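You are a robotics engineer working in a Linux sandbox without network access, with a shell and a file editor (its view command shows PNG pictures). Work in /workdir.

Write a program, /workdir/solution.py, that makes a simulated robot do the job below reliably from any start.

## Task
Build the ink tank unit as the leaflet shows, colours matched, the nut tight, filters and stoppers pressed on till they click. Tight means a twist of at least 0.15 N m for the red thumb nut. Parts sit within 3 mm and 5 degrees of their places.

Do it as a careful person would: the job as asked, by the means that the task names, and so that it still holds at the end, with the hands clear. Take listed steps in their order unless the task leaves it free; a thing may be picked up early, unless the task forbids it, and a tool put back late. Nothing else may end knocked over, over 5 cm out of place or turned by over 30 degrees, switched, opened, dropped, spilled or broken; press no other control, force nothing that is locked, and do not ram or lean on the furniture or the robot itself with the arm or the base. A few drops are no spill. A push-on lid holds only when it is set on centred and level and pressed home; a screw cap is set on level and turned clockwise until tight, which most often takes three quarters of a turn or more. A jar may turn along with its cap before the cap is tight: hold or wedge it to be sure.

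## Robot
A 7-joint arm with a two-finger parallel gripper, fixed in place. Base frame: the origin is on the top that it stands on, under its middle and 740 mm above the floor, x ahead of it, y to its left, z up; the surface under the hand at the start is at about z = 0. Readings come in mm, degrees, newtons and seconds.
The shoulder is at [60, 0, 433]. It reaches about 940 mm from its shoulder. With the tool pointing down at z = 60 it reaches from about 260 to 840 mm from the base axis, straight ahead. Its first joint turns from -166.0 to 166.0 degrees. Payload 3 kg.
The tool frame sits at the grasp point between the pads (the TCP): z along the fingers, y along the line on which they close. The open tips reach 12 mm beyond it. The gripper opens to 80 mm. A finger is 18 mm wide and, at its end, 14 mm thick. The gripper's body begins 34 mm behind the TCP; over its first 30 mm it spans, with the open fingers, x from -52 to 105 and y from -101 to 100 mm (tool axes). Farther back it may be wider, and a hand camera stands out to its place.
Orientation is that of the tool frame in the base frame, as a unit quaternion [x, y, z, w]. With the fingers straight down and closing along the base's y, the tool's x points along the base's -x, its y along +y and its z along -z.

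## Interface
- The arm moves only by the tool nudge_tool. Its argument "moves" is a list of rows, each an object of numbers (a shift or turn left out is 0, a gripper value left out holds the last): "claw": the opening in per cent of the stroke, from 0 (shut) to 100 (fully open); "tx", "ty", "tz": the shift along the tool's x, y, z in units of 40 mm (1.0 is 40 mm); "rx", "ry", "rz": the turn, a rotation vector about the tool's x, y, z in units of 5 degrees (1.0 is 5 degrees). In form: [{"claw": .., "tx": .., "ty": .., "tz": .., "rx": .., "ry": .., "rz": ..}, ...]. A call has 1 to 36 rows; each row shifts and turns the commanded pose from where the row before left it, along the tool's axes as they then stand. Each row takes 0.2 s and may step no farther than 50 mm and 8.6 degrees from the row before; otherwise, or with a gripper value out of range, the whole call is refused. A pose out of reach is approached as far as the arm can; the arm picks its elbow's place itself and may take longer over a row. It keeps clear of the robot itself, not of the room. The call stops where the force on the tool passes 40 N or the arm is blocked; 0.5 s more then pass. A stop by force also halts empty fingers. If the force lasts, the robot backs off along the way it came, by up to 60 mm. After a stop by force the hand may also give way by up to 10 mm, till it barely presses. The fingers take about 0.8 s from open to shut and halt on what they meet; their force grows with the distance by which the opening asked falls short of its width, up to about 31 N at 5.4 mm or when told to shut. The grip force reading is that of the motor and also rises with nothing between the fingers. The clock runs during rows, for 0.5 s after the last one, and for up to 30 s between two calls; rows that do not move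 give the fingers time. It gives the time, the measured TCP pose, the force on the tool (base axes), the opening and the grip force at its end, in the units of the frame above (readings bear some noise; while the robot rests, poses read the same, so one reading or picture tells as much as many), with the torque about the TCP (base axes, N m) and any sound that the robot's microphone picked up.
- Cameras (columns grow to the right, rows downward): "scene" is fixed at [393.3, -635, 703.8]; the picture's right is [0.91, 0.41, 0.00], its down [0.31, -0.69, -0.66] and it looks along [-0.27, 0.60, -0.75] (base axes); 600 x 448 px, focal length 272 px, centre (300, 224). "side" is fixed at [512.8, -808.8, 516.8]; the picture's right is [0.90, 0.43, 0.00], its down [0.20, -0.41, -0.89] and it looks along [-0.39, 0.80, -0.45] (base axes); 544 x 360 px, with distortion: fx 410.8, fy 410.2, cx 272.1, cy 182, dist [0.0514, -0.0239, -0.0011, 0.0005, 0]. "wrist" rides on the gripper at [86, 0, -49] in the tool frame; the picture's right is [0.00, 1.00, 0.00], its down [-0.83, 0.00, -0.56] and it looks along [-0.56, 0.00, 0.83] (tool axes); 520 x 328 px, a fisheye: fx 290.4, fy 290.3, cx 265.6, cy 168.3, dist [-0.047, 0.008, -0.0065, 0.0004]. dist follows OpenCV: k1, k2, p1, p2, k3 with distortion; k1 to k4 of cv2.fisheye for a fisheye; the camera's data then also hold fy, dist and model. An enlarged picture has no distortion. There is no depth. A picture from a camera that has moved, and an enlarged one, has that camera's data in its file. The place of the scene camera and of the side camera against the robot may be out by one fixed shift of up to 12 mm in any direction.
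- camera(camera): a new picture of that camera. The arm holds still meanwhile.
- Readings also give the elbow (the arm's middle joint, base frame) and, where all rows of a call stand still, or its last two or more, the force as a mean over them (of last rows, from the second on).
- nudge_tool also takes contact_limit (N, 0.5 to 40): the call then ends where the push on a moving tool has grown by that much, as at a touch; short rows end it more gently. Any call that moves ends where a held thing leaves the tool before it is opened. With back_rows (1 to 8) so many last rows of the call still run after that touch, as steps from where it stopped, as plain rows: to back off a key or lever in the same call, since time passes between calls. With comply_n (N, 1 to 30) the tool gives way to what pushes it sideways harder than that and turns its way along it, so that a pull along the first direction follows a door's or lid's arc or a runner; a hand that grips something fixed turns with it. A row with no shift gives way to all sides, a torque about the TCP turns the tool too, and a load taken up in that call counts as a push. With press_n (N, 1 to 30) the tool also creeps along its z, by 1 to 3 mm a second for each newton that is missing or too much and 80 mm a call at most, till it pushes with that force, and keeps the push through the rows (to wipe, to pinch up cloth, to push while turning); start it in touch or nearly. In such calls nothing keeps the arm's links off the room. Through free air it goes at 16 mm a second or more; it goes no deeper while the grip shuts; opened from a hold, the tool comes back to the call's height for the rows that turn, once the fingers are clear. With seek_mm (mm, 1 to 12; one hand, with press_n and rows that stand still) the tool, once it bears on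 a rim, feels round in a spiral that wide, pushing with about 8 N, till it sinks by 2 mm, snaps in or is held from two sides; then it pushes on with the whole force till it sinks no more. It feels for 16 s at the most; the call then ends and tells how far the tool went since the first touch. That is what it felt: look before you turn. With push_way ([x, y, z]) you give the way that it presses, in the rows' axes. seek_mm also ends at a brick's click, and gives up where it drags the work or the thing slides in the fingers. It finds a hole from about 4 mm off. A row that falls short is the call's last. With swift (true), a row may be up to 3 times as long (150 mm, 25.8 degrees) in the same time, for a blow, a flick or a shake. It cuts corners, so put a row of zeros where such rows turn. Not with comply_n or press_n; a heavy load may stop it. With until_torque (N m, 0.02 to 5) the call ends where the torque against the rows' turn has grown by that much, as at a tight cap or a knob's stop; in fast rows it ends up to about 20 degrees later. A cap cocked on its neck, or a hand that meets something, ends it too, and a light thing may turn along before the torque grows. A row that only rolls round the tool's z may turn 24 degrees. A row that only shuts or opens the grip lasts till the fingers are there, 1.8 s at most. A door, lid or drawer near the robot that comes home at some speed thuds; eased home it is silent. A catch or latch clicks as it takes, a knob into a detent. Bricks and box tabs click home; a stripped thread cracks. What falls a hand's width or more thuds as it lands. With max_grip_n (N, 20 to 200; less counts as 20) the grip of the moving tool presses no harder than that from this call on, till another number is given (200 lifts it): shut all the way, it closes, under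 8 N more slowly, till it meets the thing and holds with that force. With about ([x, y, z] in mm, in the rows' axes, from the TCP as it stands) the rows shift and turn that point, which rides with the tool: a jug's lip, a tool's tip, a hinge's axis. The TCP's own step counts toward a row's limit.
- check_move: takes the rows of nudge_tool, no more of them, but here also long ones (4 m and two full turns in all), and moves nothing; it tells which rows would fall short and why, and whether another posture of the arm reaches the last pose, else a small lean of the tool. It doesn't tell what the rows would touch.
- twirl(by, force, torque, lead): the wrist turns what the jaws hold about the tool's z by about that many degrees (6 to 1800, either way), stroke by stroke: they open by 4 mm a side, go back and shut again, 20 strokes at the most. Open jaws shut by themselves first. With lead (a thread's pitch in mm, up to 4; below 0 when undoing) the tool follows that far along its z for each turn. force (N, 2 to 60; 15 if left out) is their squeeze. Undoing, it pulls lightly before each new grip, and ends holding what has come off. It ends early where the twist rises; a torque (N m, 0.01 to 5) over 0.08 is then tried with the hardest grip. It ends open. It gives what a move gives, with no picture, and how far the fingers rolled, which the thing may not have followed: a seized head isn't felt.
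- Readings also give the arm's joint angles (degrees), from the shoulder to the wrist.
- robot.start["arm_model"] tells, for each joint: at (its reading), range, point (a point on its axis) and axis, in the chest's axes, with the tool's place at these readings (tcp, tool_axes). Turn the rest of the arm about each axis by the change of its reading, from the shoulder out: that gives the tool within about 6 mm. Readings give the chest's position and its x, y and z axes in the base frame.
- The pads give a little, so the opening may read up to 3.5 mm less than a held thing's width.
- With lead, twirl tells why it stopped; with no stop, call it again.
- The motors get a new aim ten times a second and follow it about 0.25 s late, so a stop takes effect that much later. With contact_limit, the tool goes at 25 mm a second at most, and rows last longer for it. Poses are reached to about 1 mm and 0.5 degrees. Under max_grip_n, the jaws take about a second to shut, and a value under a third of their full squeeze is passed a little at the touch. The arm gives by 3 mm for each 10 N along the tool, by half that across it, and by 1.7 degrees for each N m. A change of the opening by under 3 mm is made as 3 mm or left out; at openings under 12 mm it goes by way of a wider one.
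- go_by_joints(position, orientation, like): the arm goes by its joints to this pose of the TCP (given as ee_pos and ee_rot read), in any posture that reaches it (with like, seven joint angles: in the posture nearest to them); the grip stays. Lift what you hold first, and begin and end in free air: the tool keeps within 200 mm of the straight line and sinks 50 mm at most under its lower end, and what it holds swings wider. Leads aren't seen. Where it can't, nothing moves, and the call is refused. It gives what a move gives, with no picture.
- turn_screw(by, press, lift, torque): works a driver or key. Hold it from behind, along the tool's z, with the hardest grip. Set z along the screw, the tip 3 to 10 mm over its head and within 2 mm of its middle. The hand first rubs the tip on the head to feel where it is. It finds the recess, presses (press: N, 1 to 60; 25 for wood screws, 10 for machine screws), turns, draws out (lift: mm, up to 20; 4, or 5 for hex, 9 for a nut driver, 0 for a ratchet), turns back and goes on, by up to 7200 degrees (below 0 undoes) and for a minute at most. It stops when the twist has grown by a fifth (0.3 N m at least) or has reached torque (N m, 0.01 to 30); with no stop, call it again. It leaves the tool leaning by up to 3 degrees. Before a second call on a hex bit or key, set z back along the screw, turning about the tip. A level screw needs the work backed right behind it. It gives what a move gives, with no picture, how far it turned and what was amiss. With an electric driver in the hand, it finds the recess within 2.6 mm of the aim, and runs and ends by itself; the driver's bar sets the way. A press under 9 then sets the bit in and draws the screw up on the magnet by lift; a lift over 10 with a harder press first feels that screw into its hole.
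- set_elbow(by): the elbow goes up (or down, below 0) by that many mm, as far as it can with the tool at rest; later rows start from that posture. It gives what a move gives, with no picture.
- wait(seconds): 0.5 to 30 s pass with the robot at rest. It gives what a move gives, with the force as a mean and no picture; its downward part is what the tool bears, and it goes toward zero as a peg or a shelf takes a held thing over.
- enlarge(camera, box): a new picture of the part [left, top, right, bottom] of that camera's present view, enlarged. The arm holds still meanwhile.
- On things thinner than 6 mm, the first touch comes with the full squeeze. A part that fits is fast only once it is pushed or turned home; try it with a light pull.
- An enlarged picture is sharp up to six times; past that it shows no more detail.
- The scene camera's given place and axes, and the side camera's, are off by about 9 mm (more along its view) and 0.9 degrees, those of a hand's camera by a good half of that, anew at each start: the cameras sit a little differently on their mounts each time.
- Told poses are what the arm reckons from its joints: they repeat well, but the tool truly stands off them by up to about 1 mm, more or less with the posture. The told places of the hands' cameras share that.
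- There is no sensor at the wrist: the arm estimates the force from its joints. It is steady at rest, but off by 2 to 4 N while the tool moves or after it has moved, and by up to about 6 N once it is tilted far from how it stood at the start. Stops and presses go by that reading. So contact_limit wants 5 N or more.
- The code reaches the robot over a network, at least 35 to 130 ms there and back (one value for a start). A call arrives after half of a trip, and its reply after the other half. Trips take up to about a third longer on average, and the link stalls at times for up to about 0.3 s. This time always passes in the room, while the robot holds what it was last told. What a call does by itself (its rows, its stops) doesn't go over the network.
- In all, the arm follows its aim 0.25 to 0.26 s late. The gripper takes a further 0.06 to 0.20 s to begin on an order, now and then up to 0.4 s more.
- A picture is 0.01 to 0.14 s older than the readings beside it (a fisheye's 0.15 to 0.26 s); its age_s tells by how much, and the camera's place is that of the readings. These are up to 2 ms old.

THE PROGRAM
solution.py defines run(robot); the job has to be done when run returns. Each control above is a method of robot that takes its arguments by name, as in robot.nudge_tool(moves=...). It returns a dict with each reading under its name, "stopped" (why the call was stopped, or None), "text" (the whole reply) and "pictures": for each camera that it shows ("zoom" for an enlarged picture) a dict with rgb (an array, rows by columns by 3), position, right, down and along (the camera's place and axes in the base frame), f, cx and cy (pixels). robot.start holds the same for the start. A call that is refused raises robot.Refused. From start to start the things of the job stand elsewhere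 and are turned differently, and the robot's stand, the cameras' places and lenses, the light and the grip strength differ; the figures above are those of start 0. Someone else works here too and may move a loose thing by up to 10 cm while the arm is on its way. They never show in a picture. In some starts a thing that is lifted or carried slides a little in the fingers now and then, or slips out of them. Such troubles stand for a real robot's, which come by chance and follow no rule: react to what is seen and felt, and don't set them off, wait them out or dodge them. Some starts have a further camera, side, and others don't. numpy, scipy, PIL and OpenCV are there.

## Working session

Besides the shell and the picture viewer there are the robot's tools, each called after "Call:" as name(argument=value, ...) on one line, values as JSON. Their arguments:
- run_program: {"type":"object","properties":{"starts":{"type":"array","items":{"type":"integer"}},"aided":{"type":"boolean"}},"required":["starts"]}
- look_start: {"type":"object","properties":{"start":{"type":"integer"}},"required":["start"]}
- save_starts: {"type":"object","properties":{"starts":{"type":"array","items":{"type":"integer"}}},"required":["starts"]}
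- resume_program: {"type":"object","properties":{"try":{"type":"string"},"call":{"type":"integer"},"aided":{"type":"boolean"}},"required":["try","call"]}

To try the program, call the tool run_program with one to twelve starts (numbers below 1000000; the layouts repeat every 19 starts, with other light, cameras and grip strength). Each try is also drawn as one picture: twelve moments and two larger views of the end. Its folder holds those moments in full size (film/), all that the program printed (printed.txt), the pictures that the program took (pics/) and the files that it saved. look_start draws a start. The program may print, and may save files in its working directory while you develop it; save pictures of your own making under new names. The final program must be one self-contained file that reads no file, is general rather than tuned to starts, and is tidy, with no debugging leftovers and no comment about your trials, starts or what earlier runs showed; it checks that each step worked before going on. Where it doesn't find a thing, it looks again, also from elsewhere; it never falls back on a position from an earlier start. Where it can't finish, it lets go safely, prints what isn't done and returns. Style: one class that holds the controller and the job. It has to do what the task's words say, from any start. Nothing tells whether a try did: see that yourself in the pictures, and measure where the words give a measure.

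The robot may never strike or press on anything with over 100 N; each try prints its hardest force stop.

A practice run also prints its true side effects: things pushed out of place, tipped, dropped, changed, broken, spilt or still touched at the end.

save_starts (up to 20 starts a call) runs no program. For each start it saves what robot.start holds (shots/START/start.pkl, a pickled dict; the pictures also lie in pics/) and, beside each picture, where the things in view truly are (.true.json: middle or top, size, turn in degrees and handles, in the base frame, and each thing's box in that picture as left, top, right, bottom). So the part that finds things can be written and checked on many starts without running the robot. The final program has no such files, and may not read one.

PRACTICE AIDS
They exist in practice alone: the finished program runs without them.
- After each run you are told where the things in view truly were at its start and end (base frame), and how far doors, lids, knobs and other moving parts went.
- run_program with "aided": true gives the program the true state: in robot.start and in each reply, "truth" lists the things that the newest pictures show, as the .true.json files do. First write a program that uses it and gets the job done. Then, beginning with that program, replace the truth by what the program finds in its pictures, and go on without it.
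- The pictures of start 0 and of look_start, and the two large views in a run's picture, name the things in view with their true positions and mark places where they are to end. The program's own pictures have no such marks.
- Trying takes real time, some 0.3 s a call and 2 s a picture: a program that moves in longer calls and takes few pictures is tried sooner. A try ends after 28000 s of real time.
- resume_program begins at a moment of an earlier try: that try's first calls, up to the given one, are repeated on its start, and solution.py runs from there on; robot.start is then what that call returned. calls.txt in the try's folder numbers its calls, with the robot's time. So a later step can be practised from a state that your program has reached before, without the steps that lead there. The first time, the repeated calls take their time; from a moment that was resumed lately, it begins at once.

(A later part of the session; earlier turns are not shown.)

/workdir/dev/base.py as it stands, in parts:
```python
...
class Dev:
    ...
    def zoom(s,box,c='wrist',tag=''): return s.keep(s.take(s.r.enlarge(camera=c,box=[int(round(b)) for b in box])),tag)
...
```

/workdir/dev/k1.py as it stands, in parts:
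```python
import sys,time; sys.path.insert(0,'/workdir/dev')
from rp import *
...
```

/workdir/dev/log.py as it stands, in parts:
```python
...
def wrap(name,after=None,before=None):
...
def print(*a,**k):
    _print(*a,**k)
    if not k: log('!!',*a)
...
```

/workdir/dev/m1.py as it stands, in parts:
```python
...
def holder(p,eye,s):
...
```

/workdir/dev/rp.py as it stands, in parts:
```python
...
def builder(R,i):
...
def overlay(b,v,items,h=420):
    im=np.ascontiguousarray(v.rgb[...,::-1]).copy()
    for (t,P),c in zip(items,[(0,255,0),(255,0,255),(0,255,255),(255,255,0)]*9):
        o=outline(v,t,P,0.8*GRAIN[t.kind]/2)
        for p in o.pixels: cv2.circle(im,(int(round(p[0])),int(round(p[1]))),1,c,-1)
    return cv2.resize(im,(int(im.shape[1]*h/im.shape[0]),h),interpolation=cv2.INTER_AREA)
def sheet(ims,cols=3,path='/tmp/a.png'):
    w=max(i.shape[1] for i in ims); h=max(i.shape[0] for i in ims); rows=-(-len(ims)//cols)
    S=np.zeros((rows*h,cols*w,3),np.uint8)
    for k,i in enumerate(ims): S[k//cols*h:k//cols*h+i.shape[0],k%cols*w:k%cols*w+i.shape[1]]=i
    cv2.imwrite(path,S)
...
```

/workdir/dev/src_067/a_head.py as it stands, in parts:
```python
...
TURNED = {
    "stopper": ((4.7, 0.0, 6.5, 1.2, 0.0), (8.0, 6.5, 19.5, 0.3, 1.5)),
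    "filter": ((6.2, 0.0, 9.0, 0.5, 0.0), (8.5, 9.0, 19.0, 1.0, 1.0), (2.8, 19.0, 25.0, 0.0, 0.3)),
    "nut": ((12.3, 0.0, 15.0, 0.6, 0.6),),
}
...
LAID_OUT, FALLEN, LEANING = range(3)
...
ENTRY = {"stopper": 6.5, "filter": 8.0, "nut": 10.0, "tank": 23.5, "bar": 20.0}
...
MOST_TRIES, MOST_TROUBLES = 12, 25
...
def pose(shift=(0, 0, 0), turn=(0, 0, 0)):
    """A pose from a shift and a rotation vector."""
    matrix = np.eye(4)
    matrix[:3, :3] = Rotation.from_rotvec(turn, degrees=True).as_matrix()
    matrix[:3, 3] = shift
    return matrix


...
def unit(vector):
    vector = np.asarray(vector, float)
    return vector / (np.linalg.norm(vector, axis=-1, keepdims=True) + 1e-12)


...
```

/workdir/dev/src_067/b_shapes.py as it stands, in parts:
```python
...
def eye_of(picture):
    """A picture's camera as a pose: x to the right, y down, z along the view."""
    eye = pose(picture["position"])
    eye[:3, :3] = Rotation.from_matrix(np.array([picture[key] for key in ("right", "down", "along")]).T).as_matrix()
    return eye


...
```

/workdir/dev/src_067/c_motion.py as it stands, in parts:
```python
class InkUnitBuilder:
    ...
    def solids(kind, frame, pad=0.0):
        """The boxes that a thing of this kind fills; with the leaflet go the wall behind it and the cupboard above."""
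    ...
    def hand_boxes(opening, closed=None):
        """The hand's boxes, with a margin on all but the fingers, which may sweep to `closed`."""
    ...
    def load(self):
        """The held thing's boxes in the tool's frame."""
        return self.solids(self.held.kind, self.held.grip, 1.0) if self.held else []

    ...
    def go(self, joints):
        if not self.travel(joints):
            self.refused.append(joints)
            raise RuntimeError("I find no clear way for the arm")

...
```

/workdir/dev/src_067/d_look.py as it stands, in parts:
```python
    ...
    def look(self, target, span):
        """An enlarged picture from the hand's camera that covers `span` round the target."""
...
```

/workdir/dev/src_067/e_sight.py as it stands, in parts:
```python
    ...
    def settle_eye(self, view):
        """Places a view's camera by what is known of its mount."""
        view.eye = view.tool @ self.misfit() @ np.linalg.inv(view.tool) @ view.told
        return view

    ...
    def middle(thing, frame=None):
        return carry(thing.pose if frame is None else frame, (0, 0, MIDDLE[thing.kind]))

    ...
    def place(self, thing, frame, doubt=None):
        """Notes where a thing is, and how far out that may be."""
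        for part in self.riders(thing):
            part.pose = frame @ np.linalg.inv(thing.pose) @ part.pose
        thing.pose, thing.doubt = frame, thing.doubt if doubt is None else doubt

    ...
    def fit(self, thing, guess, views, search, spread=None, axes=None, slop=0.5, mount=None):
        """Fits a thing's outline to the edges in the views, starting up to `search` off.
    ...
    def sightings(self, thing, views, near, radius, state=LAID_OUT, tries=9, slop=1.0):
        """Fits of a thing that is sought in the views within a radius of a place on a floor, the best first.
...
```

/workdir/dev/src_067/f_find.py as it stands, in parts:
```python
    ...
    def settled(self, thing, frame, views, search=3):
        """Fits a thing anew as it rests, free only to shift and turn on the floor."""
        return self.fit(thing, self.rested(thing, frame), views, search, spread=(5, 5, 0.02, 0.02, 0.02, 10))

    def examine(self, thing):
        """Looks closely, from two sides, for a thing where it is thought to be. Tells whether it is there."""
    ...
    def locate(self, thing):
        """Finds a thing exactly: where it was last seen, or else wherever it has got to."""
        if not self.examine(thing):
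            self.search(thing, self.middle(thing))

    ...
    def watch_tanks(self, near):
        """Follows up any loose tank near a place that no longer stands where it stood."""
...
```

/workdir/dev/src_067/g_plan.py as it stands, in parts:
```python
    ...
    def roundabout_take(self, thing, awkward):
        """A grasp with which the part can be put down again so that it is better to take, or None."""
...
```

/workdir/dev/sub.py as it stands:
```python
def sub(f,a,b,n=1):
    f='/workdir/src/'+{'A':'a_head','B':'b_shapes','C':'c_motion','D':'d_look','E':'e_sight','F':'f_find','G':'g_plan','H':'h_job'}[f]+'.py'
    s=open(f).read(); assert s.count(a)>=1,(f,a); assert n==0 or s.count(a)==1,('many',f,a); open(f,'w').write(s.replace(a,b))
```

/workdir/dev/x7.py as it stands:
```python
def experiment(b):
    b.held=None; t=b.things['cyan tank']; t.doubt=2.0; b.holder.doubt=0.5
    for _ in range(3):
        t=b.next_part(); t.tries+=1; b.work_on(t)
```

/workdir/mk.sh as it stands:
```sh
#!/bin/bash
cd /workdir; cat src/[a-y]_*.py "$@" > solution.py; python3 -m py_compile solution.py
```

View /workdir/runs/070_start184/film.png

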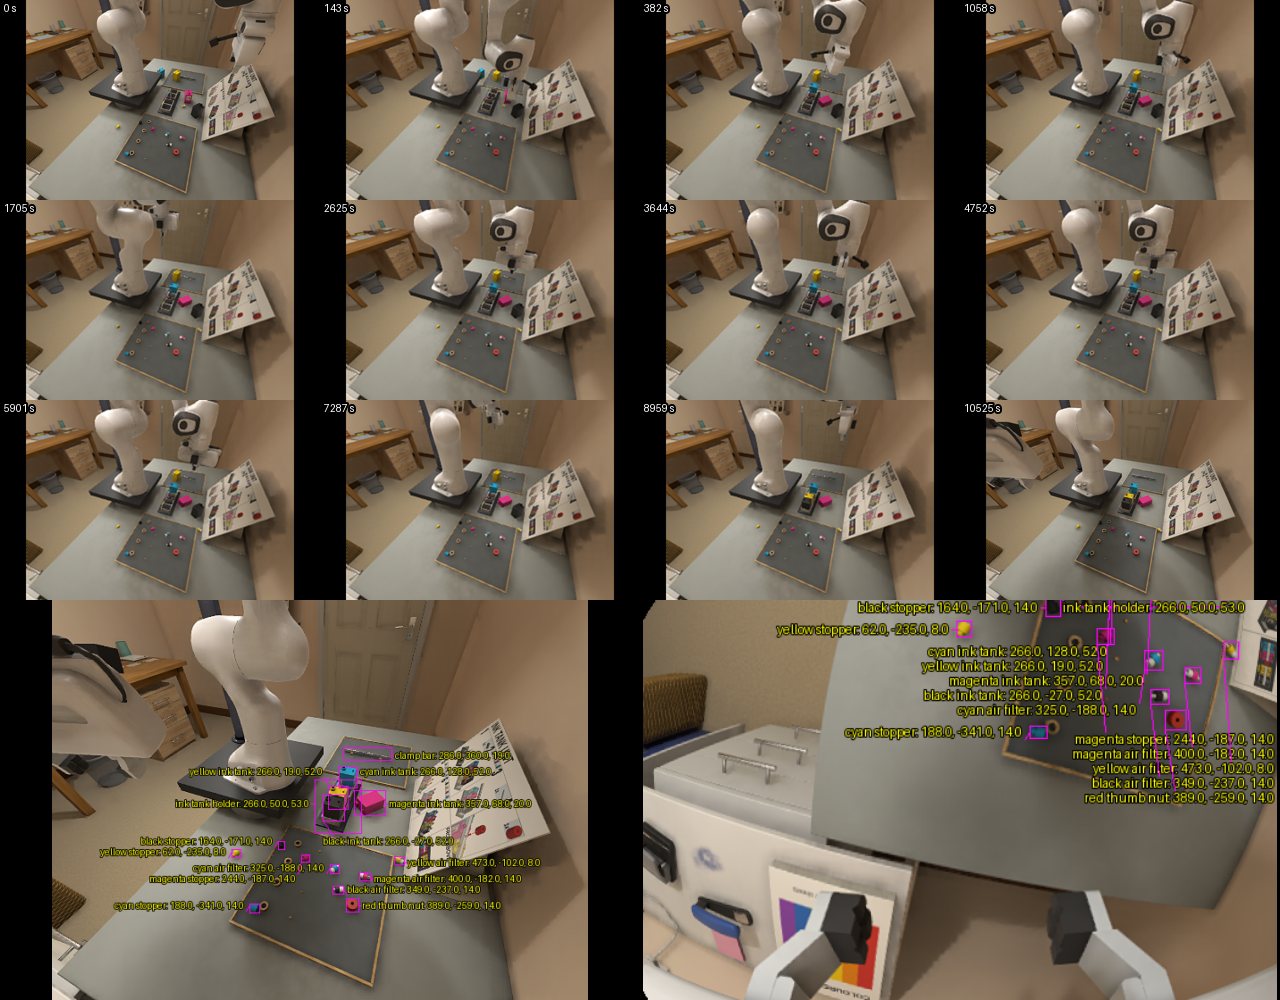

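```bash
cd /workdir; python3 - <<'E'
import glob,json,os,numpy as np
d='/workdir/runs/070_start184'
L=[l.split() for l in open(d+'/calls.txt')]
E=[l for l in L if l[3]=='enlarge']
f=sorted(glob.glob(d+'/pics/*zoom.json'),key=lambda p:int(os.path.basename(p).split('_')[0]))
print(len(E),len(f))
for l,p in list(zip(E,f))[:110]:
    j=json.load(open(p)); P=np.array(j['position']); a=np.array(j['along'])
    print(l[0],l[1],os.path.basename(p),P,(P+a*(20-P[2])/a[2]).round(),j['f'])
E
```

```text
944 944
4 3.8 004_zoom.json [310.1  -1.5 457.7] [471.  -3.  20.] 379.3
7 9.8 008_zoom.json [310.1  -1.5 457.7] [471.  -3.  20.] 337.1
10 19.1 012_zoom.json [ 3.094e+02 -3.000e-01  4.574e+02] [470.  -1.  20.] 337.1
13 22.0 015_zoom.json [ 253.6 -177.5  457.1] [ 385. -271.   20.] 337.1
19 38.4 023_zoom.json [316.1 151.4 317.2] [262.  57.  20.] 591.4
24 46.1 029_zoom.json [ 298.1 -113.5  253.9] [271.  42.  20.] 526.6
27 49.5 032_zoom.json [424.5  -5.4 253.4] [276.  49.  20.] 527.1
35 62.2 042_zoom.json [233.1 225.3 191.9] [261.  60.  20.] 443.5
38 66.1 046_zoom.json [340.3 115.3 224.8] [270.  56.  20.] 401.4
42 71.6 051_zoom.json [ 54.4 463.6 428.9] [ 90. 450.  20.] 465.5
45 74.0 054_zoom.json [214.1 500.5 403.1] [346. 452.  20.] 463.4
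48 77.0 058_zoom.json [319.5 309.2 403.1] [391. 187.  20.] 462.6
51 85.0 062_zoom.json [134.3 400.8 384.7] [ 96. 191.  20.] 485.8
56 92.5 068_zoom.json [ 244.6 -335.5  351.2] [105. -92.  20.] 504.2
59 95.6 072_zoom.json [ 512.  -175.6  403.4] [404. -86.  20.] 465.5
62 99.2 075_zoom.json [ 241.9 -448.   403.7] [ 350. -358.   20.] 463.4
65 102.2 079_zoom.json [  54.9 -336.4  429. ] [  91. -351.   20.] 465.1
68 135.4 083_zoom.json [ 327.  -185.6  202.3] [ 394. -186.   20.] 1185.3
71 140.5 086_zoom.json [ 460.9 -283.8  178.3] [ 407. -190.   20.] 1185.3
74 144.5 090_zoom.json [475.5  38.5 172.6] [371.  37.  20.] 1185.3
78 150.9 094_zoom.json [323.9 -29.8 196.1] [356.  26.  20.] 1195.5
82 156.5 099_zoom.json [ 119.9 -319.2  198.6] [ 181. -342.   20.] 1185.3
85 161.8 102_zoom.json [ 212.  -456.5  175.9] [ 194. -353.   20.] 1195.5
90 168.9 108_zoom.json [ 122.3 -335.1  171.4] [  71. -246.   20.] 1185.3
96 177.8 115_zoom.json [ -25.9 -311.4  171.6] [  53. -246.   20.] 1185.3
104 191.2 125_zoom.json [211.9 398.9 232.8] [100. 305.  20.] 723.4
107 196.9 128_zoom.json [ 40.5 250.2 260.3] [108. 306.  20.] 724.3
109 202.4 131_zoom.json [ 40.5 250.3 260.3] [108. 306.  20.] 337.3
114 208.7 136_zoom.json [128.7 299.4 207.1] [159. 288.  20.] 467.9
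126 223.8 149_zoom.json [266.  102.2 276.3] [266.  59.  20.] 474.4
128 225.1 151_zoom.json [266.  102.2 276.3] [266.  59.  20.] 788.8
136 256.7 161_zoom.json [268.8 101.9 221.7] [266.  66.  20.] 621.7
141 263.3 166_zoom.json [325.   57.7 269.6] [454. 165.  20.] 654.6
144 268.6 170_zoom.json [509.3 100.3 233. ] [363. 101.  20.] 723.4
146 273.9 172_zoom.json [509.3 100.3 232.9] [363. 101.  20.] 337.3
150 281.0 176_zoom.json [303.   81.1 181.7] [361.  95.  20.] 442.3
166 300.2 194_zoom.json [325.8 126.  288.3] [510. 125.  20.] 650.8
169 306.8 197_zoom.json [516.6 178.8 252.8] [367. 124.  20.] 728.1
171 311.5 199_zoom.json [516.6 178.8 252.8] [367. 124.  20.] 337.2
175 319.0 204_zoom.json [319.7 107.4 182.2] [376. 126.  20.] 442.1
191 341.9 222_zoom.json [502.3 204.3 236.9] [363. 154.  20.] 723.4
194 347.2 225_zoom.json [344.5 100.8 273.2] [430. 249.  20.] 654.6
198 362.3 230_zoom.json [332.3 138.5 419.4] [366. 150.  20.] 463.4
201 382.9 234_zoom.json [272.5  45.9 302.3] [369.  81.  20.] 728.1
204 388.7 237_zoom.json [493.3  80.  274.1] [320.  80.  20.] 728.1
208 415.2 242_zoom.json [375.4 215.2 274.2] [344.  44.  20.] 723.4
211 446.3 246_zoom.json [312.6 145.6 258.2] [356.  70.  20.] 724.3
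214 453.1 249_zoom.json [497.6  72.8 231.4] [353.  73.  20.] 724.3
217 458.4 252_zoom.json [486.7  27.5 252.6] [339.  82.  20.] 728.1
220 464.2 255_zoom.json [268.   71.4 280.6] [364.  71.  20.] 723.8
223 486.3 259_zoom.json [377.2 211.2 253.2] [350.  54.  20.] 724.3
227 520.8 264_zoom.json [380.5 112.7 419.3] [376. 147.  20.] 462.6
230 536.5 267_zoom.json [311.4  15.8 356.1] [406.  96.  20.] 724.3
233 541.5 270_zoom.json [508.5  27.4 328.8] [313.  99.  20.] 724.3
236 560.6 274_zoom.json [503.8 139.5 271.2] [342.  81.  20.] 728.1
239 566.9 277_zoom.json [291.4  57.7 299.3] [388.  93.  20.] 728.1
242 588.5 280_zoom.json [209.9 547.5 403.3] [102. 456.  20.] 463.4
245 592.0 284_zoom.json [468.7 547.5 403.5] [361. 456.  20.] 463.4
248 594.9 287_zoom.json [509.9 277.5 403.5] [401. 187.  20.] 464.9
251 598.0 290_zoom.json [132.8 400.7 385. ] [ 95. 192.  20.] 483.7
256 605.9 295_zoom.json [ 323.3 -269.1  351.6] [107. -90.  20.] 504.0
259 614.7 298_zoom.json [470.6  50.9 403.2] [399. -72.  20.] 462.8
263 619.0 302_zoom.json [ 470.8 -252.5  404. ] [ 363. -344.   20.] 465.5
267 623.6 307_zoom.json [ 117.2 -312.2  429.3] [  97. -344.   20.] 462.6
275 667.3 316_zoom.json [-44.6 397.1 402.9] [ 89. 445.  20.] 463.0
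278 670.9 319_zoom.json [205.3 447.9 403.5] [345. 448.  20.] 464.8
281 674.6 322_zoom.json [253.9 230.6 402.8] [385. 181.  20.] 462.6
285 682.8 326_zoom.json [134.3 400.6 383.9] [ 96. 190.  20.] 483.7
291 692.0 333_zoom.json [  46.2 -371.1  351.2] [ 94. -96.  20.] 504.0
295 698.8 337_zoom.json [352.5 -81.2 429.3] [389. -81.  20.] 462.6
299 703.2 341_zoom.json [ 312.7 -350.9  428.8] [ 350. -351.   20.] 464.8
303 707.5 345_zoom.json [  55.5 -336.4  429.4] [  90. -351.   20.] 463.4
307 742.5 350_zoom.json [290.5  12.6 248.9] [355.  66.  20.] 728.1
310 748.1 353_zoom.json [496.2  73.3 220.9] [359.  73.  20.] 723.4
314 764.7 357_zoom.json [171.8 320.4 403.2] [102. 442.  20.] 463.4
317 768.4 360_zoom.json [378.  412.3 428.7] [358. 444.  20.] 464.6
321 773.3 364_zoom.json [417.8 142.5 428.9] [399. 175.  20.] 465.1
324 778.3 367_zoom.json [133.3 400.6 384.4] [ 95. 191.  20.] 482.9
329 786.2 373_zoom.json [ 244.5 -336.   351.4] [104. -94.  20.] 504.2
332 789.5 376_zoom.json [ 511.9 -176.1  403.4] [402. -86.  20.] 464.6
335 792.5 379_zoom.json [ 377.9 -387.7  429.7] [ 360. -355.   20.] 462.8
338 795.5 382_zoom.json [ 123.1 -498.6  404. ] [  98. -360.   20.] 464.8
342 830.5 387_zoom.json [494.2  31.1 275.5] [332.  89.  20.] 724.3
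345 836.3 390_zoom.json [275.4  74.6 303.7] [379.  74.  20.] 729.0
348 859.0 393_zoom.json [384.7 214.4 275.6] [354.  42.  20.] 724.3
352 893.0 398_zoom.json [316.2 131.  274. ] [478. 189.  20.] 654.6
355 899.1 401_zoom.json [502.  204.2 237.1] [362. 153.  20.] 724.3
359 917.1 405_zoom.json [331.4 138.3 419.6] [366. 150.  20.] 463.4
362 936.9 409_zoom.json [271.6  45.5 302.4] [369.  80.  20.] 728.1
365 942.7 412_zoom.json [492.5  80.2 274.7] [318.  80.  20.] 727.6
368 962.7 415_zoom.json [496.9  73.4 231.8] [352.  72.  20.] 727.6
371 968.7 418_zoom.json [276.   38.8 259.7] [360.  69.  20.] 728.1
374 984.9 421_zoom.json [465.7 -17.4 231.9] [354.  76.  20.] 723.8
377 1005.9 425_zoom.json [462.5 -15.1 252.4] [343.  88.  20.] 723.4
380 1011.2 428_zoom.json [267.6  71.  280.4] [364.  72.  20.] 728.1
383 1017.9 431_zoom.json [380.1 111.8 419.5] [375. 149.  20.] 463.0
386 1034.8 434_zoom.json [310.8  15.3 356.6] [405.  94.  20.] 728.1
389 1040.0 437_zoom.json [508.   27.4 328.2] [311.  99.  20.] 723.4
392 1058.9 441_zoom.json [502.7 140.4 271.3] [342.  81.  20.] 724.3
395 1065.3 444_zoom.json [291.1  58.4 299.1] [388.  93.  20.] 728.1
398 1085.9 447_zoom.json [443.9 -29.7 271.6] [358. 118.  20.] 724.3
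401 1116.0 451_zoom.json [211.2 547.3 402.6] [103. 454.  20.] 462.6
404 1119.8 454_zoom.json [469.8 547.8 404.1] [362. 456.  20.] 465.5
407 1123.5 457_zoom.json [510.  278.  403.1] [403. 185.  20.] 464.8
410 1126.8 460_zoom.json [133.6 401.6 384.3] [ 96. 192.  20.] 483.1
415 1134.0 465_zoom.json [ 323.  -269.1  351.7] [108. -88.  20.] 504.2
418 1143.0 468_zoom.json [471.   51.1 403.5] [400. -71.  20.] 464.8
422 1147.3 472_zoom.json [ 471.3 -251.7  403.6] [ 362. -344.   20.] 465.5
426 1152.5 476_zoom.json [ 116.3 -312.2  429.7] [  98. -345.   20.] 465.5
434 1195.5 485_zoom.json [-45.3 397.  403.6] [ 87. 444.  20.] 462.6
```

Call:
save_starts(starts=[184])

```text
shots/184: start.pkl, pics/000_scene.true.json, pics/000_wrist.true.json, pics/000_side.true.json
```

```bash
cd /workdir && cat > dev/k2.py <<'E'
import sys,time,json; sys.path.insert(0,'/workdir/dev')
from rp import *
R=load('067_start165')
i=[k for k,f in enumerate(R.F) if f['fn']=='take' and f['name']=='magenta tank'][0]
R.start=pickle.load(open('/workdir/shots/184/start.pkl','rb'))
b=builder(R,i); b.mount=np.zeros(6)
d='/workdir/runs/070_start184/pics/%03d_zoom'
def V(n):
    j=json.load(open(d%n+'.json')); rgb=cv2.imread(d%n+'.png')[...,::-1].copy(); told=eye_of(j); tool=told@np.linalg.inv(b.camera)
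    return b.settle_eye(SimpleNamespace(rgb=rgb,logs=np.log(cv2.GaussianBlur(rgb.astype(np.float32),(0,0),0.8)+12),blurred={},told=told,tool=tool,
        hand=[(tool@f,h+1) for f,h in b.hand_boxes(0 if n>200 else 80)[-6:]],f=j['f'],centre=np.array((j['cx'],j['cy']))-0.5))
cy=b.things['cyan tank']; cy.begun=cy.seated=False
vs=[V(n) for n in (23,29,32,42,46)]
for _ in range(2):
    f=b.fit(b.holder,b.holder.pose,vs,10,slop=0.5,mount=(np.zeros(6),np.diag(np.repeat((8,0.5),3)**-2.0))); print('holder',f.share,b.mount,f.pose[:3,3])
cy.begun=cy.seated=True
t=b.things['magenta tank']; t.tries=2; t.doubt=5
y=b.things['yellow filter']; print('filter on record',b.middle(y),y.doubt)
ims=[]
for label in ('as recorded','filter moved'):
    if label!='as recorded': y.pose=pose((115,-139,0))@y.pose
    for ns,rad in (((230,),1000),((246,249),25),((350,353),25)):
        vs=[V(n) for n in ns]
        F=b.sightings(t,vs,np.array((357,70,0.)),rad,FALLEN,slop=0.6)
        print(label,ns,['%.2f'%f.share for f in F[:3]],F and b.middle(t,F[0].pose),F and F[0].pose[:3,2])
        ims.append(overlay(b,vs[0],[(t,F[0].pose)] if F else [],330))
        if F and len(ns)>1 and label=='as recorded' and F[0].share>0.7:
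            b.place(t,b.settled(t,F[0].pose,vs).pose,0.5); k=next(filter(None,(b.roundabout_take(t,a) for a in range(3))),None); print('  take',k and k.cost)
sheet(ims,3)
E
python3 dev/k2.py
```

```text
holder 0.8554800483084262 [ 1.8  2.9 -9.  -0.1 -0.2  0.3] [266.   49.9  -0.1]
holder 0.860666827233718 [ 1.8  3.  -9.4 -0.1 -0.2  0.3] [266.   49.9   0.1]
filter on record [357.8  36.1   8.8] 0.5
as recorded (230,) ['0.67', '0.62', '0.62'] [353.9  77.7  77. ] [-0.1 -0.3 -0.9]
as recorded (246, 249) ['0.34', '0.21', '0.14'] [363.8  77.3  44.5] [ 0.2 -0.4 -0.9]
as recorded (350, 353) ['0.20', '0.12'] [375.3  67.2  39.5] [0. 0. 1.]
filter moved (230,) ['0.67', '0.68', '0.65'] [353.9  77.7  77. ] [-0.1 -0.3 -0.9]
filter moved (246, 249) ['0.80', '0.80', '0.80'] [359.6  70.6  19.5] [-0.7 -0.7 -0. ]
filter moved (350, 353) ['0.81', '0.81', '0.81'] [360.   70.9  18.9] [-0.7 -0.7 -0. ]
```

```bash
cd /workdir && rm -rf dev/src_070 && cp -r src dev/src_070 && python3 - <<'E'
import sys; sys.path.insert(0,'dev')
from sub import sub
sub('E','''        """Which poses of a thing are on its seat, or keep out of the stand and of the things whose places are sure."""
''','''        """Which poses of a thing are on its seat, or keep out of the stand and of the things whose places are sure.

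        A large part may have knocked a small one away and lie in its place.
        """
''')
sub('E','''        middle, half = self.solids(thing.kind, np.eye(4))[-1 if''','''        unsure += [other for other in self.loose_parts(thing) if other.kind in TURNED and thing.kind not in TURNED]
        middle, half = self.solids(thing.kind, np.eye(4))[-1 if''')
sub('E','''    def place(self, thing, frame, doubt=None):''','''    def loose_parts(self, thing, near=np.zeros(3), radius=np.inf):
        """The parts, other than this thing, that were last seen lying loose within a radius of a place."""
        return [part for part in self.things.values() if part is not thing and part.kind in ENTRY and not part.begun
                and part.pose is not None and np.linalg.norm(self.middle(part) - near) < radius]

    def place(self, thing, frame, doubt=None):''')
sub('F','''        """Finds a thing round about a place, else anywhere on the table or on the unit."""
''','''        """Finds a thing round about a place, else anywhere on the table or on the unit.

        A search in vain counts as a go. The parts near by are then checked, in case it lies where one of them lay.
        """
''')
sub('F','''                    return
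        raise RuntimeError(f"I don't find the {thing.name}")''','''                    return
        thing.tries += 1
        for part in self.loose_parts(thing, near, 150):
            self.examine(part)
        raise RuntimeError(f"I don't find the {thing.name}")''')
sub('F','''    def watch_tanks(self, near):
        """Follows up any loose tank near a place that no longer stands where it stood."""
        loose = [thing for thing in self.things.values() if thing.kind == "tank" and not thing.seated
                 and thing.pose is not None and 1 < np.linalg.norm(self.middle(thing) - near) < 280]
        view = self.look(near, 2000) if loose else None
        for thing in loose:
            fit = self.fit(thing, thing.pose, [view], 5, slop=1.0)
            if fit.views and fit.evidence < -0.5:
                self.locate(thing)
''','''    def watch_tanks(self, thing):
        """Follows up any loose tank near a thing that no longer stands where it stood."""
        tanks = [part for part in self.loose_parts(thing, self.middle(thing), 280) if part.kind == "tank"]
        view = self.look(self.middle(thing), 2000) if tanks else None
        for tank in tanks:
            fit = self.fit(tank, tank.pose, [view], 5, slop=1.0)
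            if fit.views and fit.evidence < -0.5:
                self.locate(tank)
''')
sub('H','self.watch_tanks(self.middle(thing))','self.watch_tanks(thing)')
sub('H','''        if not take:
            raise RuntimeError(f"I find no way to take the {thing.name}")''','''        if not take:
            for part in self.loose_parts(thing, self.middle(thing), 120):
                self.locate(part)
            raise RuntimeError(f"I find no way to take the {thing.name}")''')
sub('H','''    def next_part(self):''','''    def missing(self):
        return [thing for thing in self.things.values() if thing.kind in ENTRY and not thing.seated]

    def next_part(self):''')
sub('H','''            waiting = [thing for thing in self.things.values() if thing.kind == kind and not thing.seated]''','''            waiting = [thing for thing in self.missing() if thing.kind == kind]''')
sub('H','''        while (thing := self.next_part()) and thing.tries < MOST_TRIES and troubles < MOST_TROUBLES:
''','''        while ((thing := self.next_part()) and troubles < MOST_TROUBLES
               and all(part.tries < MOST_TRIES for part in self.missing())):
''')
sub('H','''        missing = [thing.name for thing in self.things.values() if thing.kind in ENTRY and not thing.seated]
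        print(f"Not done: {', '.join(missing)}." if missing else "The ink tank unit is built.")''','''        missing = ", ".join(thing.name for thing in self.missing())
        print(f"Not done: {missing}." if missing else "The ink tank unit is built.")''')
E
grep -n "watch_tanks\|loose_parts" src/*; cat src/[a-y]_*.py | awk 'length>120'; python3 dev/k2.py
```

```text
src/e_sight.py:21:    def loose_parts(self, thing, near=np.zeros(3), radius=np.inf):
src/e_sight.py:207:        unsure += [other for other in self.loose_parts(thing) if other.kind in TURNED and thing.kind not in TURNED]
src/f_find.py:157:        for part in self.loose_parts(thing, near, 150):
src/f_find.py:176:    def watch_tanks(self, thing):
src/f_find.py:178:        tanks = [part for part in self.loose_parts(thing, self.middle(thing), 280) if part.kind == "tank"]
src/h_job.py:177:            for part in self.loose_parts(thing, self.middle(thing), 120):
src/h_job.py:340:            self.watch_tanks(thing)
holder 0.8554800483084262 [ 1.8  2.9 -9.  -0.1 -0.2  0.3] [266.   49.9  -0.1]
holder 0.860666827233718 [ 1.8  3.  -9.4 -0.1 -0.2  0.3] [266.   49.9   0.1]
filter on record [357.8  36.1   8.8] 0.5
as recorded (230,) ['0.67', '0.68', '0.65'] [353.9  77.7  77. ] [-0.1 -0.3 -0.9]
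as recorded (246, 249) ['0.80', '0.80', '0.80'] [359.6  70.6  19.5] [-0.7 -0.7 -0. ]
  take 9.037128526761068
as recorded (350, 353) ['0.81', '0.81', '0.81'] [360.   70.9  18.8] [-0.7 -0.7 -0. ]
  take 8.98661463827262
filter moved (230,) ['0.72', '0.68', '0.65'] [359.8  69.9  15.8] [-0.7 -0.7  0. ]
filter moved (246, 249) ['0.80', '0.80', '0.80'] [359.6  70.6  19.5] [-0.7 -0.7 -0. ]
filter moved (350, 353) ['0.81', '0.81', '0.81'] [360.   70.9  18.9] [-0.7 -0.7 -0. ]
```

```bash
cd /workdir && cat > dev/only_big.py <<'E'


def _skip(b,r):
    for t in b.things.values():
        if t.kind in TURNED: t.seated=True
wrap('survey',_skip)
E
./mk.sh dev/log.py dev/drop.py dev/only_big.py
```

```text
(no output)
```

Call:
run_program(starts=[5010,5011,5012,5013,5014,5015,5016,5017], aided=true)

```text
start 5010: the program ran to its end; ended at 1647 s after 803 calls; force stops 0; side effects: none; picture: runs/072_start5010/film.png
truly, at the start (base frame, mm): ink tank holder middle [266.0, 50.0, 53.0], turned -90.0 degrees; cyan ink tank middle [107.0, 308.0, 42.0], turned -20.0 degrees; magenta ink tank middle [370.0, 99.0, 42.0], turned 15.0 degrees; yellow ink tank middle [240.0, 306.0, 48.0], turned 158.0 degrees; black ink tank middle [443.0, -1.0, 42.0], turned 141.0 degrees; clamp bar middle [286.0, 360.0, 19.0], turned 0.0 degrees; cyan stopper middle [188.0, -341.0, 14.0], turned -86.0 degrees; cyan air filter middle [325.0, -188.0, 14.0], turned 149.0 degrees; magenta stopper middle [244.0, -187.0, 14.0], turned -35.0 degrees; magenta air filter middle [400.0, -182.0, 14.0], turned -90.0 degrees; yellow stopper middle [61.0, -235.0, 8.0], turned -109.0 degrees; yellow air filter middle [358.0, 37.0, 9.0], turned 39.0 degrees; black stopper middle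 [164.0, -171.0, 14.0], turned -147.0 degrees; black air filter middle [349.0, -237.0, 14.0], turned -69.0 degrees; red thumb nut middle [389.0, -259.0, 14.0], turned 126.0 degrees; ink unit leaflet middle [586.0, 50.0, 133.0], turned -90.0 degrees
truly, at the end (base frame, mm): ink tank holder middle [266.0, 50.0, 53.0], turned -90.0 degrees; cyan ink tank middle [266.0, 128.0, 52.0], turned -90.0 degrees; magenta ink tank middle [266.0, 82.0, 52.0], turned -91.0 degrees; yellow ink tank middle [266.0, 18.0, 52.0], turned -90.0 degrees; black ink tank middle [266.0, -28.0, 52.0], turned -90.0 degrees; clamp bar middle [267.0, 49.0, 90.0], turned 90.0 degrees; cyan stopper middle [188.0, -341.0, 14.0], turned -86.0 degrees; cyan air filter middle [325.0, -188.0, 15.0], turned 149.0 degrees; magenta stopper middle [244.0, -187.0, 14.0], turned -35.0 degrees; magenta air filter middle [400.0, -182.0, 15.0], turned -90.0 degrees; yellow stopper middle [61.0, -235.0, 8.0], turned -109.0 degrees; yellow air filter middle [343.0, 42.0, 9.0], turned -177.0 degrees; black stopper middle [164.0, -171.0, 14.0], turned -147.0 degrees; black air filter middle [349.0, -237.0, 15.0], turned -69.0 degrees; red thumb nut middle [389.0, -259.0, 14.0], turned 126.0 degrees; ink unit leaflet middle [586.0, 50.0, 133.0], turned -90.0 degrees
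The ink tank unit is built.

start 5011: the program ran to its end; ended at 998 s after 565 calls; force stops 0; side effects: none; picture: runs/072_start5011/film.png
truly, at the start (base frame, mm): ink tank holder middle [436.0, -59.0, 53.0], turned -45.0 degrees; cyan ink tank middle [303.0, 77.0, 48.0], turned -45.0 degrees; magenta ink tank middle [515.0, 28.0, 42.0], turned -167.0 degrees; yellow ink tank middle [260.0, 117.0, 48.0], turned -56.0 degrees; black ink tank middle [459.0, 76.0, 42.0], turned -140.0 degrees; clamp bar middle [230.0, 174.0, 19.0], turned 45.0 degrees; cyan stopper middle [451.0, -338.0, 8.0], turned 145.0 degrees; cyan air filter middle [706.0, -264.0, 15.0], turned -146.0 degrees; magenta stopper middle [669.0, -387.0, 14.0], turned 68.0 degrees; magenta air filter middle [786.0, -267.0, 14.0], turned 155.0 degrees; yellow stopper middle [702.0, -407.0, 14.0], turned 61.0 degrees; yellow air filter middle [613.0, 10.0, 9.0], turned -168.0 degrees; black stopper middle [565.0, -452.0, 8.0], turned 160.0 degrees; black air filter middle [768.0, -306.0, 14.0], turned 136.0 degrees; red thumb nut middle [666.0, -246.0, 14.0], turned -179.0 degrees; ink unit leaflet middle [662.0, 167.0, 133.0], turned -45.0 degrees
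truly, at the end (base frame, mm): ink tank holder middle [430.0, -64.0, 53.0], turned -49.0 degrees; cyan ink tank middle [379.0, -5.0, 52.0], turned -48.0 degrees; magenta ink tank middle [409.0, -40.0, 52.0], turned -49.0 degrees; yellow ink tank middle [451.0, -88.0, 52.0], turned -49.0 degrees; black ink tank middle [482.0, -123.0, 52.0], turned -49.0 degrees; clamp bar middle [430.0, -63.0, 90.0], turned -48.0 degrees; cyan stopper middle [451.0, -338.0, 8.0], turned 145.0 degrees; cyan air filter middle [706.0, -264.0, 15.0], turned -146.0 degrees; magenta stopper middle [669.0, -387.0, 14.0], turned 68.0 degrees; magenta air filter middle [786.0, -267.0, 14.0], turned 155.0 degrees; yellow stopper middle [702.0, -407.0, 14.0], turned 60.0 degrees; yellow air filter middle [613.0, 10.0, 9.0], turned -168.0 degrees; black stopper middle [565.0, -452.0, 8.0], turned 160.0 degrees; black air filter middle [769.0, -306.0, 14.0], turned 135.0 degrees; red thumb nut middle [666.0, -246.0, 14.0], turned -179.0 degrees
The ink tank unit is built.

start 5012: the program ran to its end; ended at 1091 s after 555 calls; force stops 0; side effects: none; picture: runs/072_start5012/film.png
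truly, at the start (base frame, mm): ink tank holder middle [266.0, 50.0, 53.0], turned -90.0 degrees; cyan ink tank middle [269.0, 240.0, 48.0], turned -90.0 degrees; magenta ink tank middle [381.0, -40.0, 42.0], turned -159.0 degrees; yellow ink tank middle [195.0, 240.0, 48.0], turned -90.0 degrees; black ink tank middle [390.0, 122.0, 42.0], turned 108.0 degrees; clamp bar middle [286.0, 360.0, 19.0], turned 0.0 degrees; cyan air filter middle [328.0, -349.0, 15.0], turned 166.0 degrees; magenta air filter middle [365.0, -366.0, 15.0], turned 112.0 degrees; yellow stopper middle [245.0, -276.0, 14.0], turned 75.0 degrees; yellow air filter middle [371.0, 32.0, 9.0], turned -148.0 degrees; black stopper middle [172.0, -187.0, 14.0], turned -168.0 degrees; black air filter middle [264.0, -74.0, 8.0], turned 90.0 degrees; red thumb nut middle [398.0, -265.0, 14.0], turned 142.0 degrees; ink unit leaflet middle [586.0, 50.0, 133.0], turned -90.0 degrees; ink fittings tray middle [306.0, -240.0, 8.0], turned -90.0 degrees
truly, at the end (base frame, mm): ink tank holder middle [266.0, 50.0, 53.0], turned -90.0 degrees; cyan ink tank middle [266.0, 128.0, 52.0], turned -90.0 degrees; magenta ink tank middle [266.0, 82.0, 52.0], turned -90.0 degrees; yellow ink tank middle [267.0, 18.0, 52.0], turned -90.0 degrees; black ink tank middle [266.0, -28.0, 52.0], turned -91.0 degrees; clamp bar middle [266.0, 50.0, 90.0], turned 90.0 degrees; cyan stopper middle [97.0, -408.0, 8.0], turned 25.0 degrees; cyan air filter middle [329.0, -347.0, 14.0], turned 78.0 degrees; magenta stopper middle [52.0, -347.0, 8.0], turned 21.0 degrees; magenta air filter middle [367.0, -365.0, 14.0], turned 22.0 degrees; yellow stopper middle [246.0, -276.0, 14.0], turned 1.0 degrees; yellow air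 filter middle [371.0, 32.0, 9.0], turned -148.0 degrees; black stopper middle [173.0, -188.0, 14.0], turned -73.0 degrees; black air filter middle [264.0, -74.0, 8.0], turned 90.0 degrees; red thumb nut middle [398.0, -265.0, 14.0], turned 142.0 degrees; ink unit leaflet middle [594.0, 50.0, 133.0], turned -90.0 degrees
The ink tank unit is built.

start 5013: the program ran to its end; ended at 1119 s after 604 calls; force stops 0; side effects: none; picture: runs/072_start5013/film.png
truly, at the start (base frame, mm): ink tank holder middle [450.0, 266.0, 53.0], turned 0.0 degrees; cyan ink tank middle [260.0, 269.0, 48.0], turned 0.0 degrees; magenta ink tank middle [237.0, 380.0, 48.0], turned -48.0 degrees; yellow ink tank middle [260.0, 195.0, 48.0], turned 0.0 degrees; black ink tank middle [412.0, 401.0, 42.0], turned 107.0 degrees; clamp bar middle [140.0, 286.0, 19.0], turned 90.0 degrees; cyan stopper middle [862.0, 252.0, 14.0], turned -110.0 degrees; cyan air filter middle [813.0, 339.0, 15.0], turned -51.0 degrees; magenta stopper middle [754.0, 94.0, 8.0], turned 101.0 degrees; magenta air filter middle [713.0, 319.0, 15.0], turned -52.0 degrees; yellow stopper middle [702.0, 149.0, 15.0], turned 165.0 degrees; yellow air filter middle [620.0, 422.0, 15.0], turned -85.0 degrees; black stopper middle [791.0, 181.0, 14.0], turned -78.0 degrees; black air filter middle [777.0, 323.0, 15.0], turned 112.0 degrees; red thumb nut middle [726.0, 424.0, 14.0], turned 8.0 degrees
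truly, at the end (base frame, mm): ink tank holder middle [450.0, 266.0, 53.0], turned 0.0 degrees; cyan ink tank middle [371.0, 266.0, 52.0], turned 0.0 degrees; magenta ink tank middle [418.0, 266.0, 52.0], turned 0.0 degrees; yellow ink tank middle [483.0, 265.0, 52.0], turned 0.0 degrees; black ink tank middle [187.0, 365.0, 26.0], turned 143.0 degrees; clamp bar middle [451.0, 266.0, 90.0], turned 0.0 degrees; cyan stopper middle [862.0, 252.0, 14.0], turned -110.0 degrees; cyan air filter middle [813.0, 339.0, 15.0], turned -51.0 degrees; magenta stopper middle [754.0, 94.0, 8.0], turned 101.0 degrees; magenta air filter middle [713.0, 319.0, 15.0], turned -52.0 degrees; yellow stopper middle [702.0, 149.0, 15.0], turned 165.0 degrees; yellow air filter middle [620.0, 422.0, 15.0], turned -85.0 degrees; black stopper middle [791.0, 181.0, 14.0], turned -78.0 degrees; black air filter middle [777.0, 323.0, 15.0], turned 112.0 degrees; red thumb nut middle [726.0, 424.0, 14.0], turned 8.0 degrees; ink tank tray middle [160.0, 306.0, 7.0], turned 0.0 degrees
SKIP black tank
SKIP black filter
SKIP black stopper
The ink tank unit is built.

start 5014: the program ran to its end; ended at 1003 s after 574 calls; force stops 0; side effects: none; picture: runs/072_start5014/film.png
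truly, at the start (base frame, mm): ink tank holder middle [266.0, 50.0, 53.0], turned -90.0 degrees; cyan ink tank middle [228.0, 305.0, 48.0], turned 41.0 degrees; magenta ink tank middle [387.0, 271.0, 48.0], turned -118.0 degrees; yellow ink tank middle [195.0, 240.0, 48.0], turned -90.0 degrees; black ink tank middle [368.0, 124.0, 42.0], turned 39.0 degrees; clamp bar middle [286.0, 360.0, 19.0], turned 0.0 degrees; cyan stopper middle [141.0, -377.0, 8.0], turned 16.0 degrees; cyan air filter middle [370.0, -178.0, 15.0], turned 141.0 degrees; magenta stopper middle [56.0, -165.0, 8.0], turned -23.0 degrees; magenta air filter middle [351.0, -352.0, 15.0], turned 172.0 degrees; yellow stopper middle [52.0, -265.0, 8.0], turned -144.0 degrees; yellow air filter middle [402.0, -3.0, 9.0], turned 169.0 degrees; black stopper middle [241.0, -333.0, 14.0], turned -76.0 degrees; black air filter middle [317.0, -360.0, 15.0], turned -21.0 degrees; red thumb nut middle [409.0, -222.0, 14.0], turned -65.0 degrees; ink fittings tray middle [306.0, -240.0, 8.0], turned -78.0 degrees
truly, at the end (base frame, mm): ink tank holder middle [266.0, 50.0, 53.0], turned -90.0 degrees; cyan ink tank middle [265.0, 128.0, 52.0], turned -90.0 degrees; magenta ink tank middle [267.0, 83.0, 52.0], turned -90.0 degrees; yellow ink tank middle [266.0, 18.0, 52.0], turned -90.0 degrees; black ink tank middle [266.0, -28.0, 52.0], turned -90.0 degrees; clamp bar middle [266.0, 51.0, 90.0], turned 91.0 degrees; cyan stopper middle [141.0, -377.0, 8.0], turned 16.0 degrees; cyan air filter middle [369.0, -180.0, 14.0], turned -129.0 degrees; magenta stopper middle [56.0, -165.0, 8.0], turned -23.0 degrees; magenta air filter middle [351.0, -353.0, 14.0], turned -98.0 degrees; yellow stopper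 middle [52.0, -265.0, 8.0], turned -144.0 degrees; yellow air filter middle [469.0, 61.0, 9.0], turned -1.0 degrees; black stopper middle [242.0, -333.0, 14.0], turned 6.0 degrees; black air filter middle [316.0, -362.0, 15.0], turned -111.0 degrees; red thumb nut middle [409.0, -222.0, 14.0], turned -65.0 degrees; ink unit leaflet middle [586.0, 50.0, 133.0], turned -90.0 degrees
The ink tank unit is built.

start 5015: the program ran to its end; ended at 670 s after 408 calls; force stops 0; side effects: none; picture: runs/072_start5015/film.png
truly, at the start (base frame, mm): ink tank holder middle [400.0, 266.0, 53.0], turned 0.0 degrees; cyan ink tank middle [210.0, 269.0, 48.0], turned 0.0 degrees; magenta ink tank middle [438.0, 354.0, 42.0], turned -9.0 degrees; yellow ink tank middle [210.0, 195.0, 48.0], turned 0.0 degrees; black ink tank middle [340.0, 443.0, 42.0], turned 0.0 degrees; clamp bar middle [90.0, 286.0, 19.0], turned 90.0 degrees; cyan stopper middle [694.0, 170.0, 14.0], turned -17.0 degrees; cyan air filter middle [727.0, 338.0, 15.0], turned 72.0 degrees; magenta stopper middle [732.0, 169.0, 14.0], turned 73.0 degrees; magenta air filter middle [784.0, 340.0, 15.0], turned -166.0 degrees; yellow stopper middle [722.0, 231.0, 14.0], turned 113.0 degrees; yellow air filter middle [588.0, 378.0, 15.0], turned 7.0 degrees; black stopper middle [667.0, 93.0, 8.0], turned 37.0 degrees; black air filter middle [668.0, 356.0, 15.0], turned 104.0 degrees; red thumb nut middle [648.0, 311.0, 14.0], turned -61.0 degrees
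truly, at the end (base frame, mm): ink tank holder middle [400.0, 266.0, 53.0], turned 0.0 degrees; cyan ink tank middle [322.0, 266.0, 52.0], turned 0.0 degrees; magenta ink tank middle [368.0, 265.0, 52.0], turned 0.0 degrees; yellow ink tank middle [433.0, 266.0, 52.0], turned 0.0 degrees; black ink tank middle [478.0, 266.0, 52.0], turned -1.0 degrees; clamp bar middle [400.0, 266.0, 90.0], turned 0.0 degrees; cyan stopper middle [694.0, 170.0, 14.0], turned -17.0 degrees; cyan air filter middle [727.0, 338.0, 15.0], turned 72.0 degrees; magenta stopper middle [732.0, 169.0, 14.0], turned 73.0 degrees; magenta air filter middle [784.0, 340.0, 15.0], turned -166.0 degrees; yellow stopper middle [722.0, 231.0, 14.0], turned 113.0 degrees; yellow air filter middle [588.0, 378.0, 15.0], turned 7.0 degrees; black stopper middle [667.0, 93.0, 8.0], turned 37.0 degrees; black air filter middle [668.0, 356.0, 15.0], turned 104.0 degrees; red thumb nut middle [648.0, 311.0, 14.0], turned -61.0 degrees; ink tank tray middle [109.0, 306.0, 7.0], turned 0.0 degrees
The ink tank unit is built.

start 5016: the program ran to its end; ended at 647 s after 402 calls; force stops 0; side effects: none; picture: runs/072_start5016/film.png
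truly, at the start (base frame, mm): ink tank holder middle [266.0, 50.0, 53.0], turned -90.0 degrees; cyan ink tank middle [269.0, 240.0, 48.0], turned -90.0 degrees; magenta ink tank middle [359.0, 147.0, 42.0], turned -34.0 degrees; yellow ink tank middle [195.0, 240.0, 48.0], turned -90.0 degrees; black ink tank middle [365.0, 27.0, 42.0], turned -120.0 degrees; clamp bar middle [286.0, 360.0, 19.0], turned 0.0 degrees; cyan stopper middle [122.0, -309.0, 8.0], turned 23.0 degrees; cyan air filter middle [396.0, -314.0, 14.0], turned -83.0 degrees; magenta stopper middle [41.0, -248.0, 8.0], turned -74.0 degrees; magenta air filter middle [331.0, -328.0, 14.0], turned -118.0 degrees; yellow stopper middle [103.0, -172.0, 8.0], turned 0.0 degrees; yellow air filter middle [356.0, -160.0, 14.0], turned -18.0 degrees; black stopper middle [218.0, -410.0, 8.0], turned 26.0 degrees; black air filter middle [416.0, -236.0, 14.0], turned -157.0 degrees; red thumb nut middle [333.0, -306.0, 14.0], turned 105.0 degrees; ink fittings tray middle [306.0, -240.0, 8.0], turned -90.0 degrees
truly, at the end (base frame, mm): ink tank holder middle [266.0, 50.0, 53.0], turned -90.0 degrees; cyan ink tank middle [266.0, 128.0, 52.0], turned -90.0 degrees; magenta ink tank middle [266.0, 82.0, 52.0], turned -90.0 degrees; yellow ink tank middle [266.0, 18.0, 52.0], turned -90.0 degrees; black ink tank middle [266.0, -28.0, 52.0], turned -90.0 degrees; clamp bar middle [266.0, 51.0, 90.0], turned 90.0 degrees; cyan stopper middle [122.0, -309.0, 8.0], turned 23.0 degrees; cyan air filter middle [396.0, -314.0, 14.0], turned -83.0 degrees; magenta stopper middle [41.0, -248.0, 8.0], turned -74.0 degrees; magenta air filter middle [331.0, -328.0, 14.0], turned -118.0 degrees; yellow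 stopper middle [103.0, -172.0, 8.0], turned 0.0 degrees; yellow air filter middle [356.0, -160.0, 14.0], turned -18.0 degrees; black stopper middle [218.0, -410.0, 8.0], turned 26.0 degrees; black air filter middle [416.0, -236.0, 14.0], turned -157.0 degrees; red thumb nut middle [333.0, -306.0, 14.0], turned 105.0 degrees; ink unit leaflet middle [586.0, 50.0, 133.0], turned -90.0 degrees
The ink tank unit is built.

start 5017: the program ran to its end; ended at 858 s after 450 calls; force stops 0; side effects: none; picture: runs/072_start5017/film.png
truly, at the start (base frame, mm): ink tank holder middle [500.0, 216.0, 53.0], turned 0.0 degrees; cyan ink tank middle [310.0, 219.0, 48.0], turned 0.0 degrees; magenta ink tank middle [287.0, 294.0, 48.0], turned -70.0 degrees; yellow ink tank middle [248.0, 191.0, 48.0], turned -162.0 degrees; black ink tank middle [478.0, 319.0, 42.0], turned 170.0 degrees; clamp bar middle [190.0, 236.0, 19.0], turned 90.0 degrees; cyan stopper middle [785.0, 27.0, 8.0], turned -115.0 degrees; cyan air filter middle [814.0, 286.0, 15.0], turned 82.0 degrees; magenta stopper middle [716.0, -9.0, 8.0], turned 46.0 degrees; magenta air filter middle [799.0, 361.0, 15.0], turned 14.0 degrees; yellow stopper middle [723.0, 197.0, 14.0], turned -159.0 degrees; yellow air filter middle [691.0, 311.0, 15.0], turned -110.0 degrees; black stopper middle [702.0, 38.0, 8.0], turned -112.0 degrees; black air filter middle [833.0, 322.0, 15.0], turned 61.0 degrees; red thumb nut middle [792.0, 222.0, 14.0], turned -178.0 degrees
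truly, at the end (base frame, mm): ink tank holder middle [500.0, 216.0, 53.0], turned 0.0 degrees; cyan ink tank middle [421.0, 216.0, 52.0], turned 0.0 degrees; magenta ink tank middle [468.0, 215.0, 52.0], turned 0.0 degrees; yellow ink tank middle [532.0, 216.0, 52.0], turned 0.0 degrees; black ink tank middle [578.0, 216.0, 52.0], turned 0.0 degrees; clamp bar middle [162.0, 330.0, 13.0], turned 30.0 degrees; cyan stopper middle [785.0, 27.0, 8.0], turned -115.0 degrees; cyan air filter middle [814.0, 286.0, 15.0], turned 82.0 degrees; magenta stopper middle [716.0, -9.0, 8.0], turned 46.0 degrees; magenta air filter middle [799.0, 361.0, 15.0], turned 14.0 degrees; yellow stopper middle [723.0, 197.0, 14.0], turned -159.0 degrees; yellow air filter middle [691.0, 311.0, 15.0], turned -110.0 degrees; black stopper middle [702.0, 38.0, 8.0], turned -112.0 degrees; black air filter middle [833.0, 322.0, 15.0], turned 61.0 degrees; red thumb nut middle [792.0, 222.0, 14.0], turned -178.0 degrees; ink tank tray middle [210.0, 256.0, 7.0], turned 0.0 degrees
Not done: clamp bar.
```

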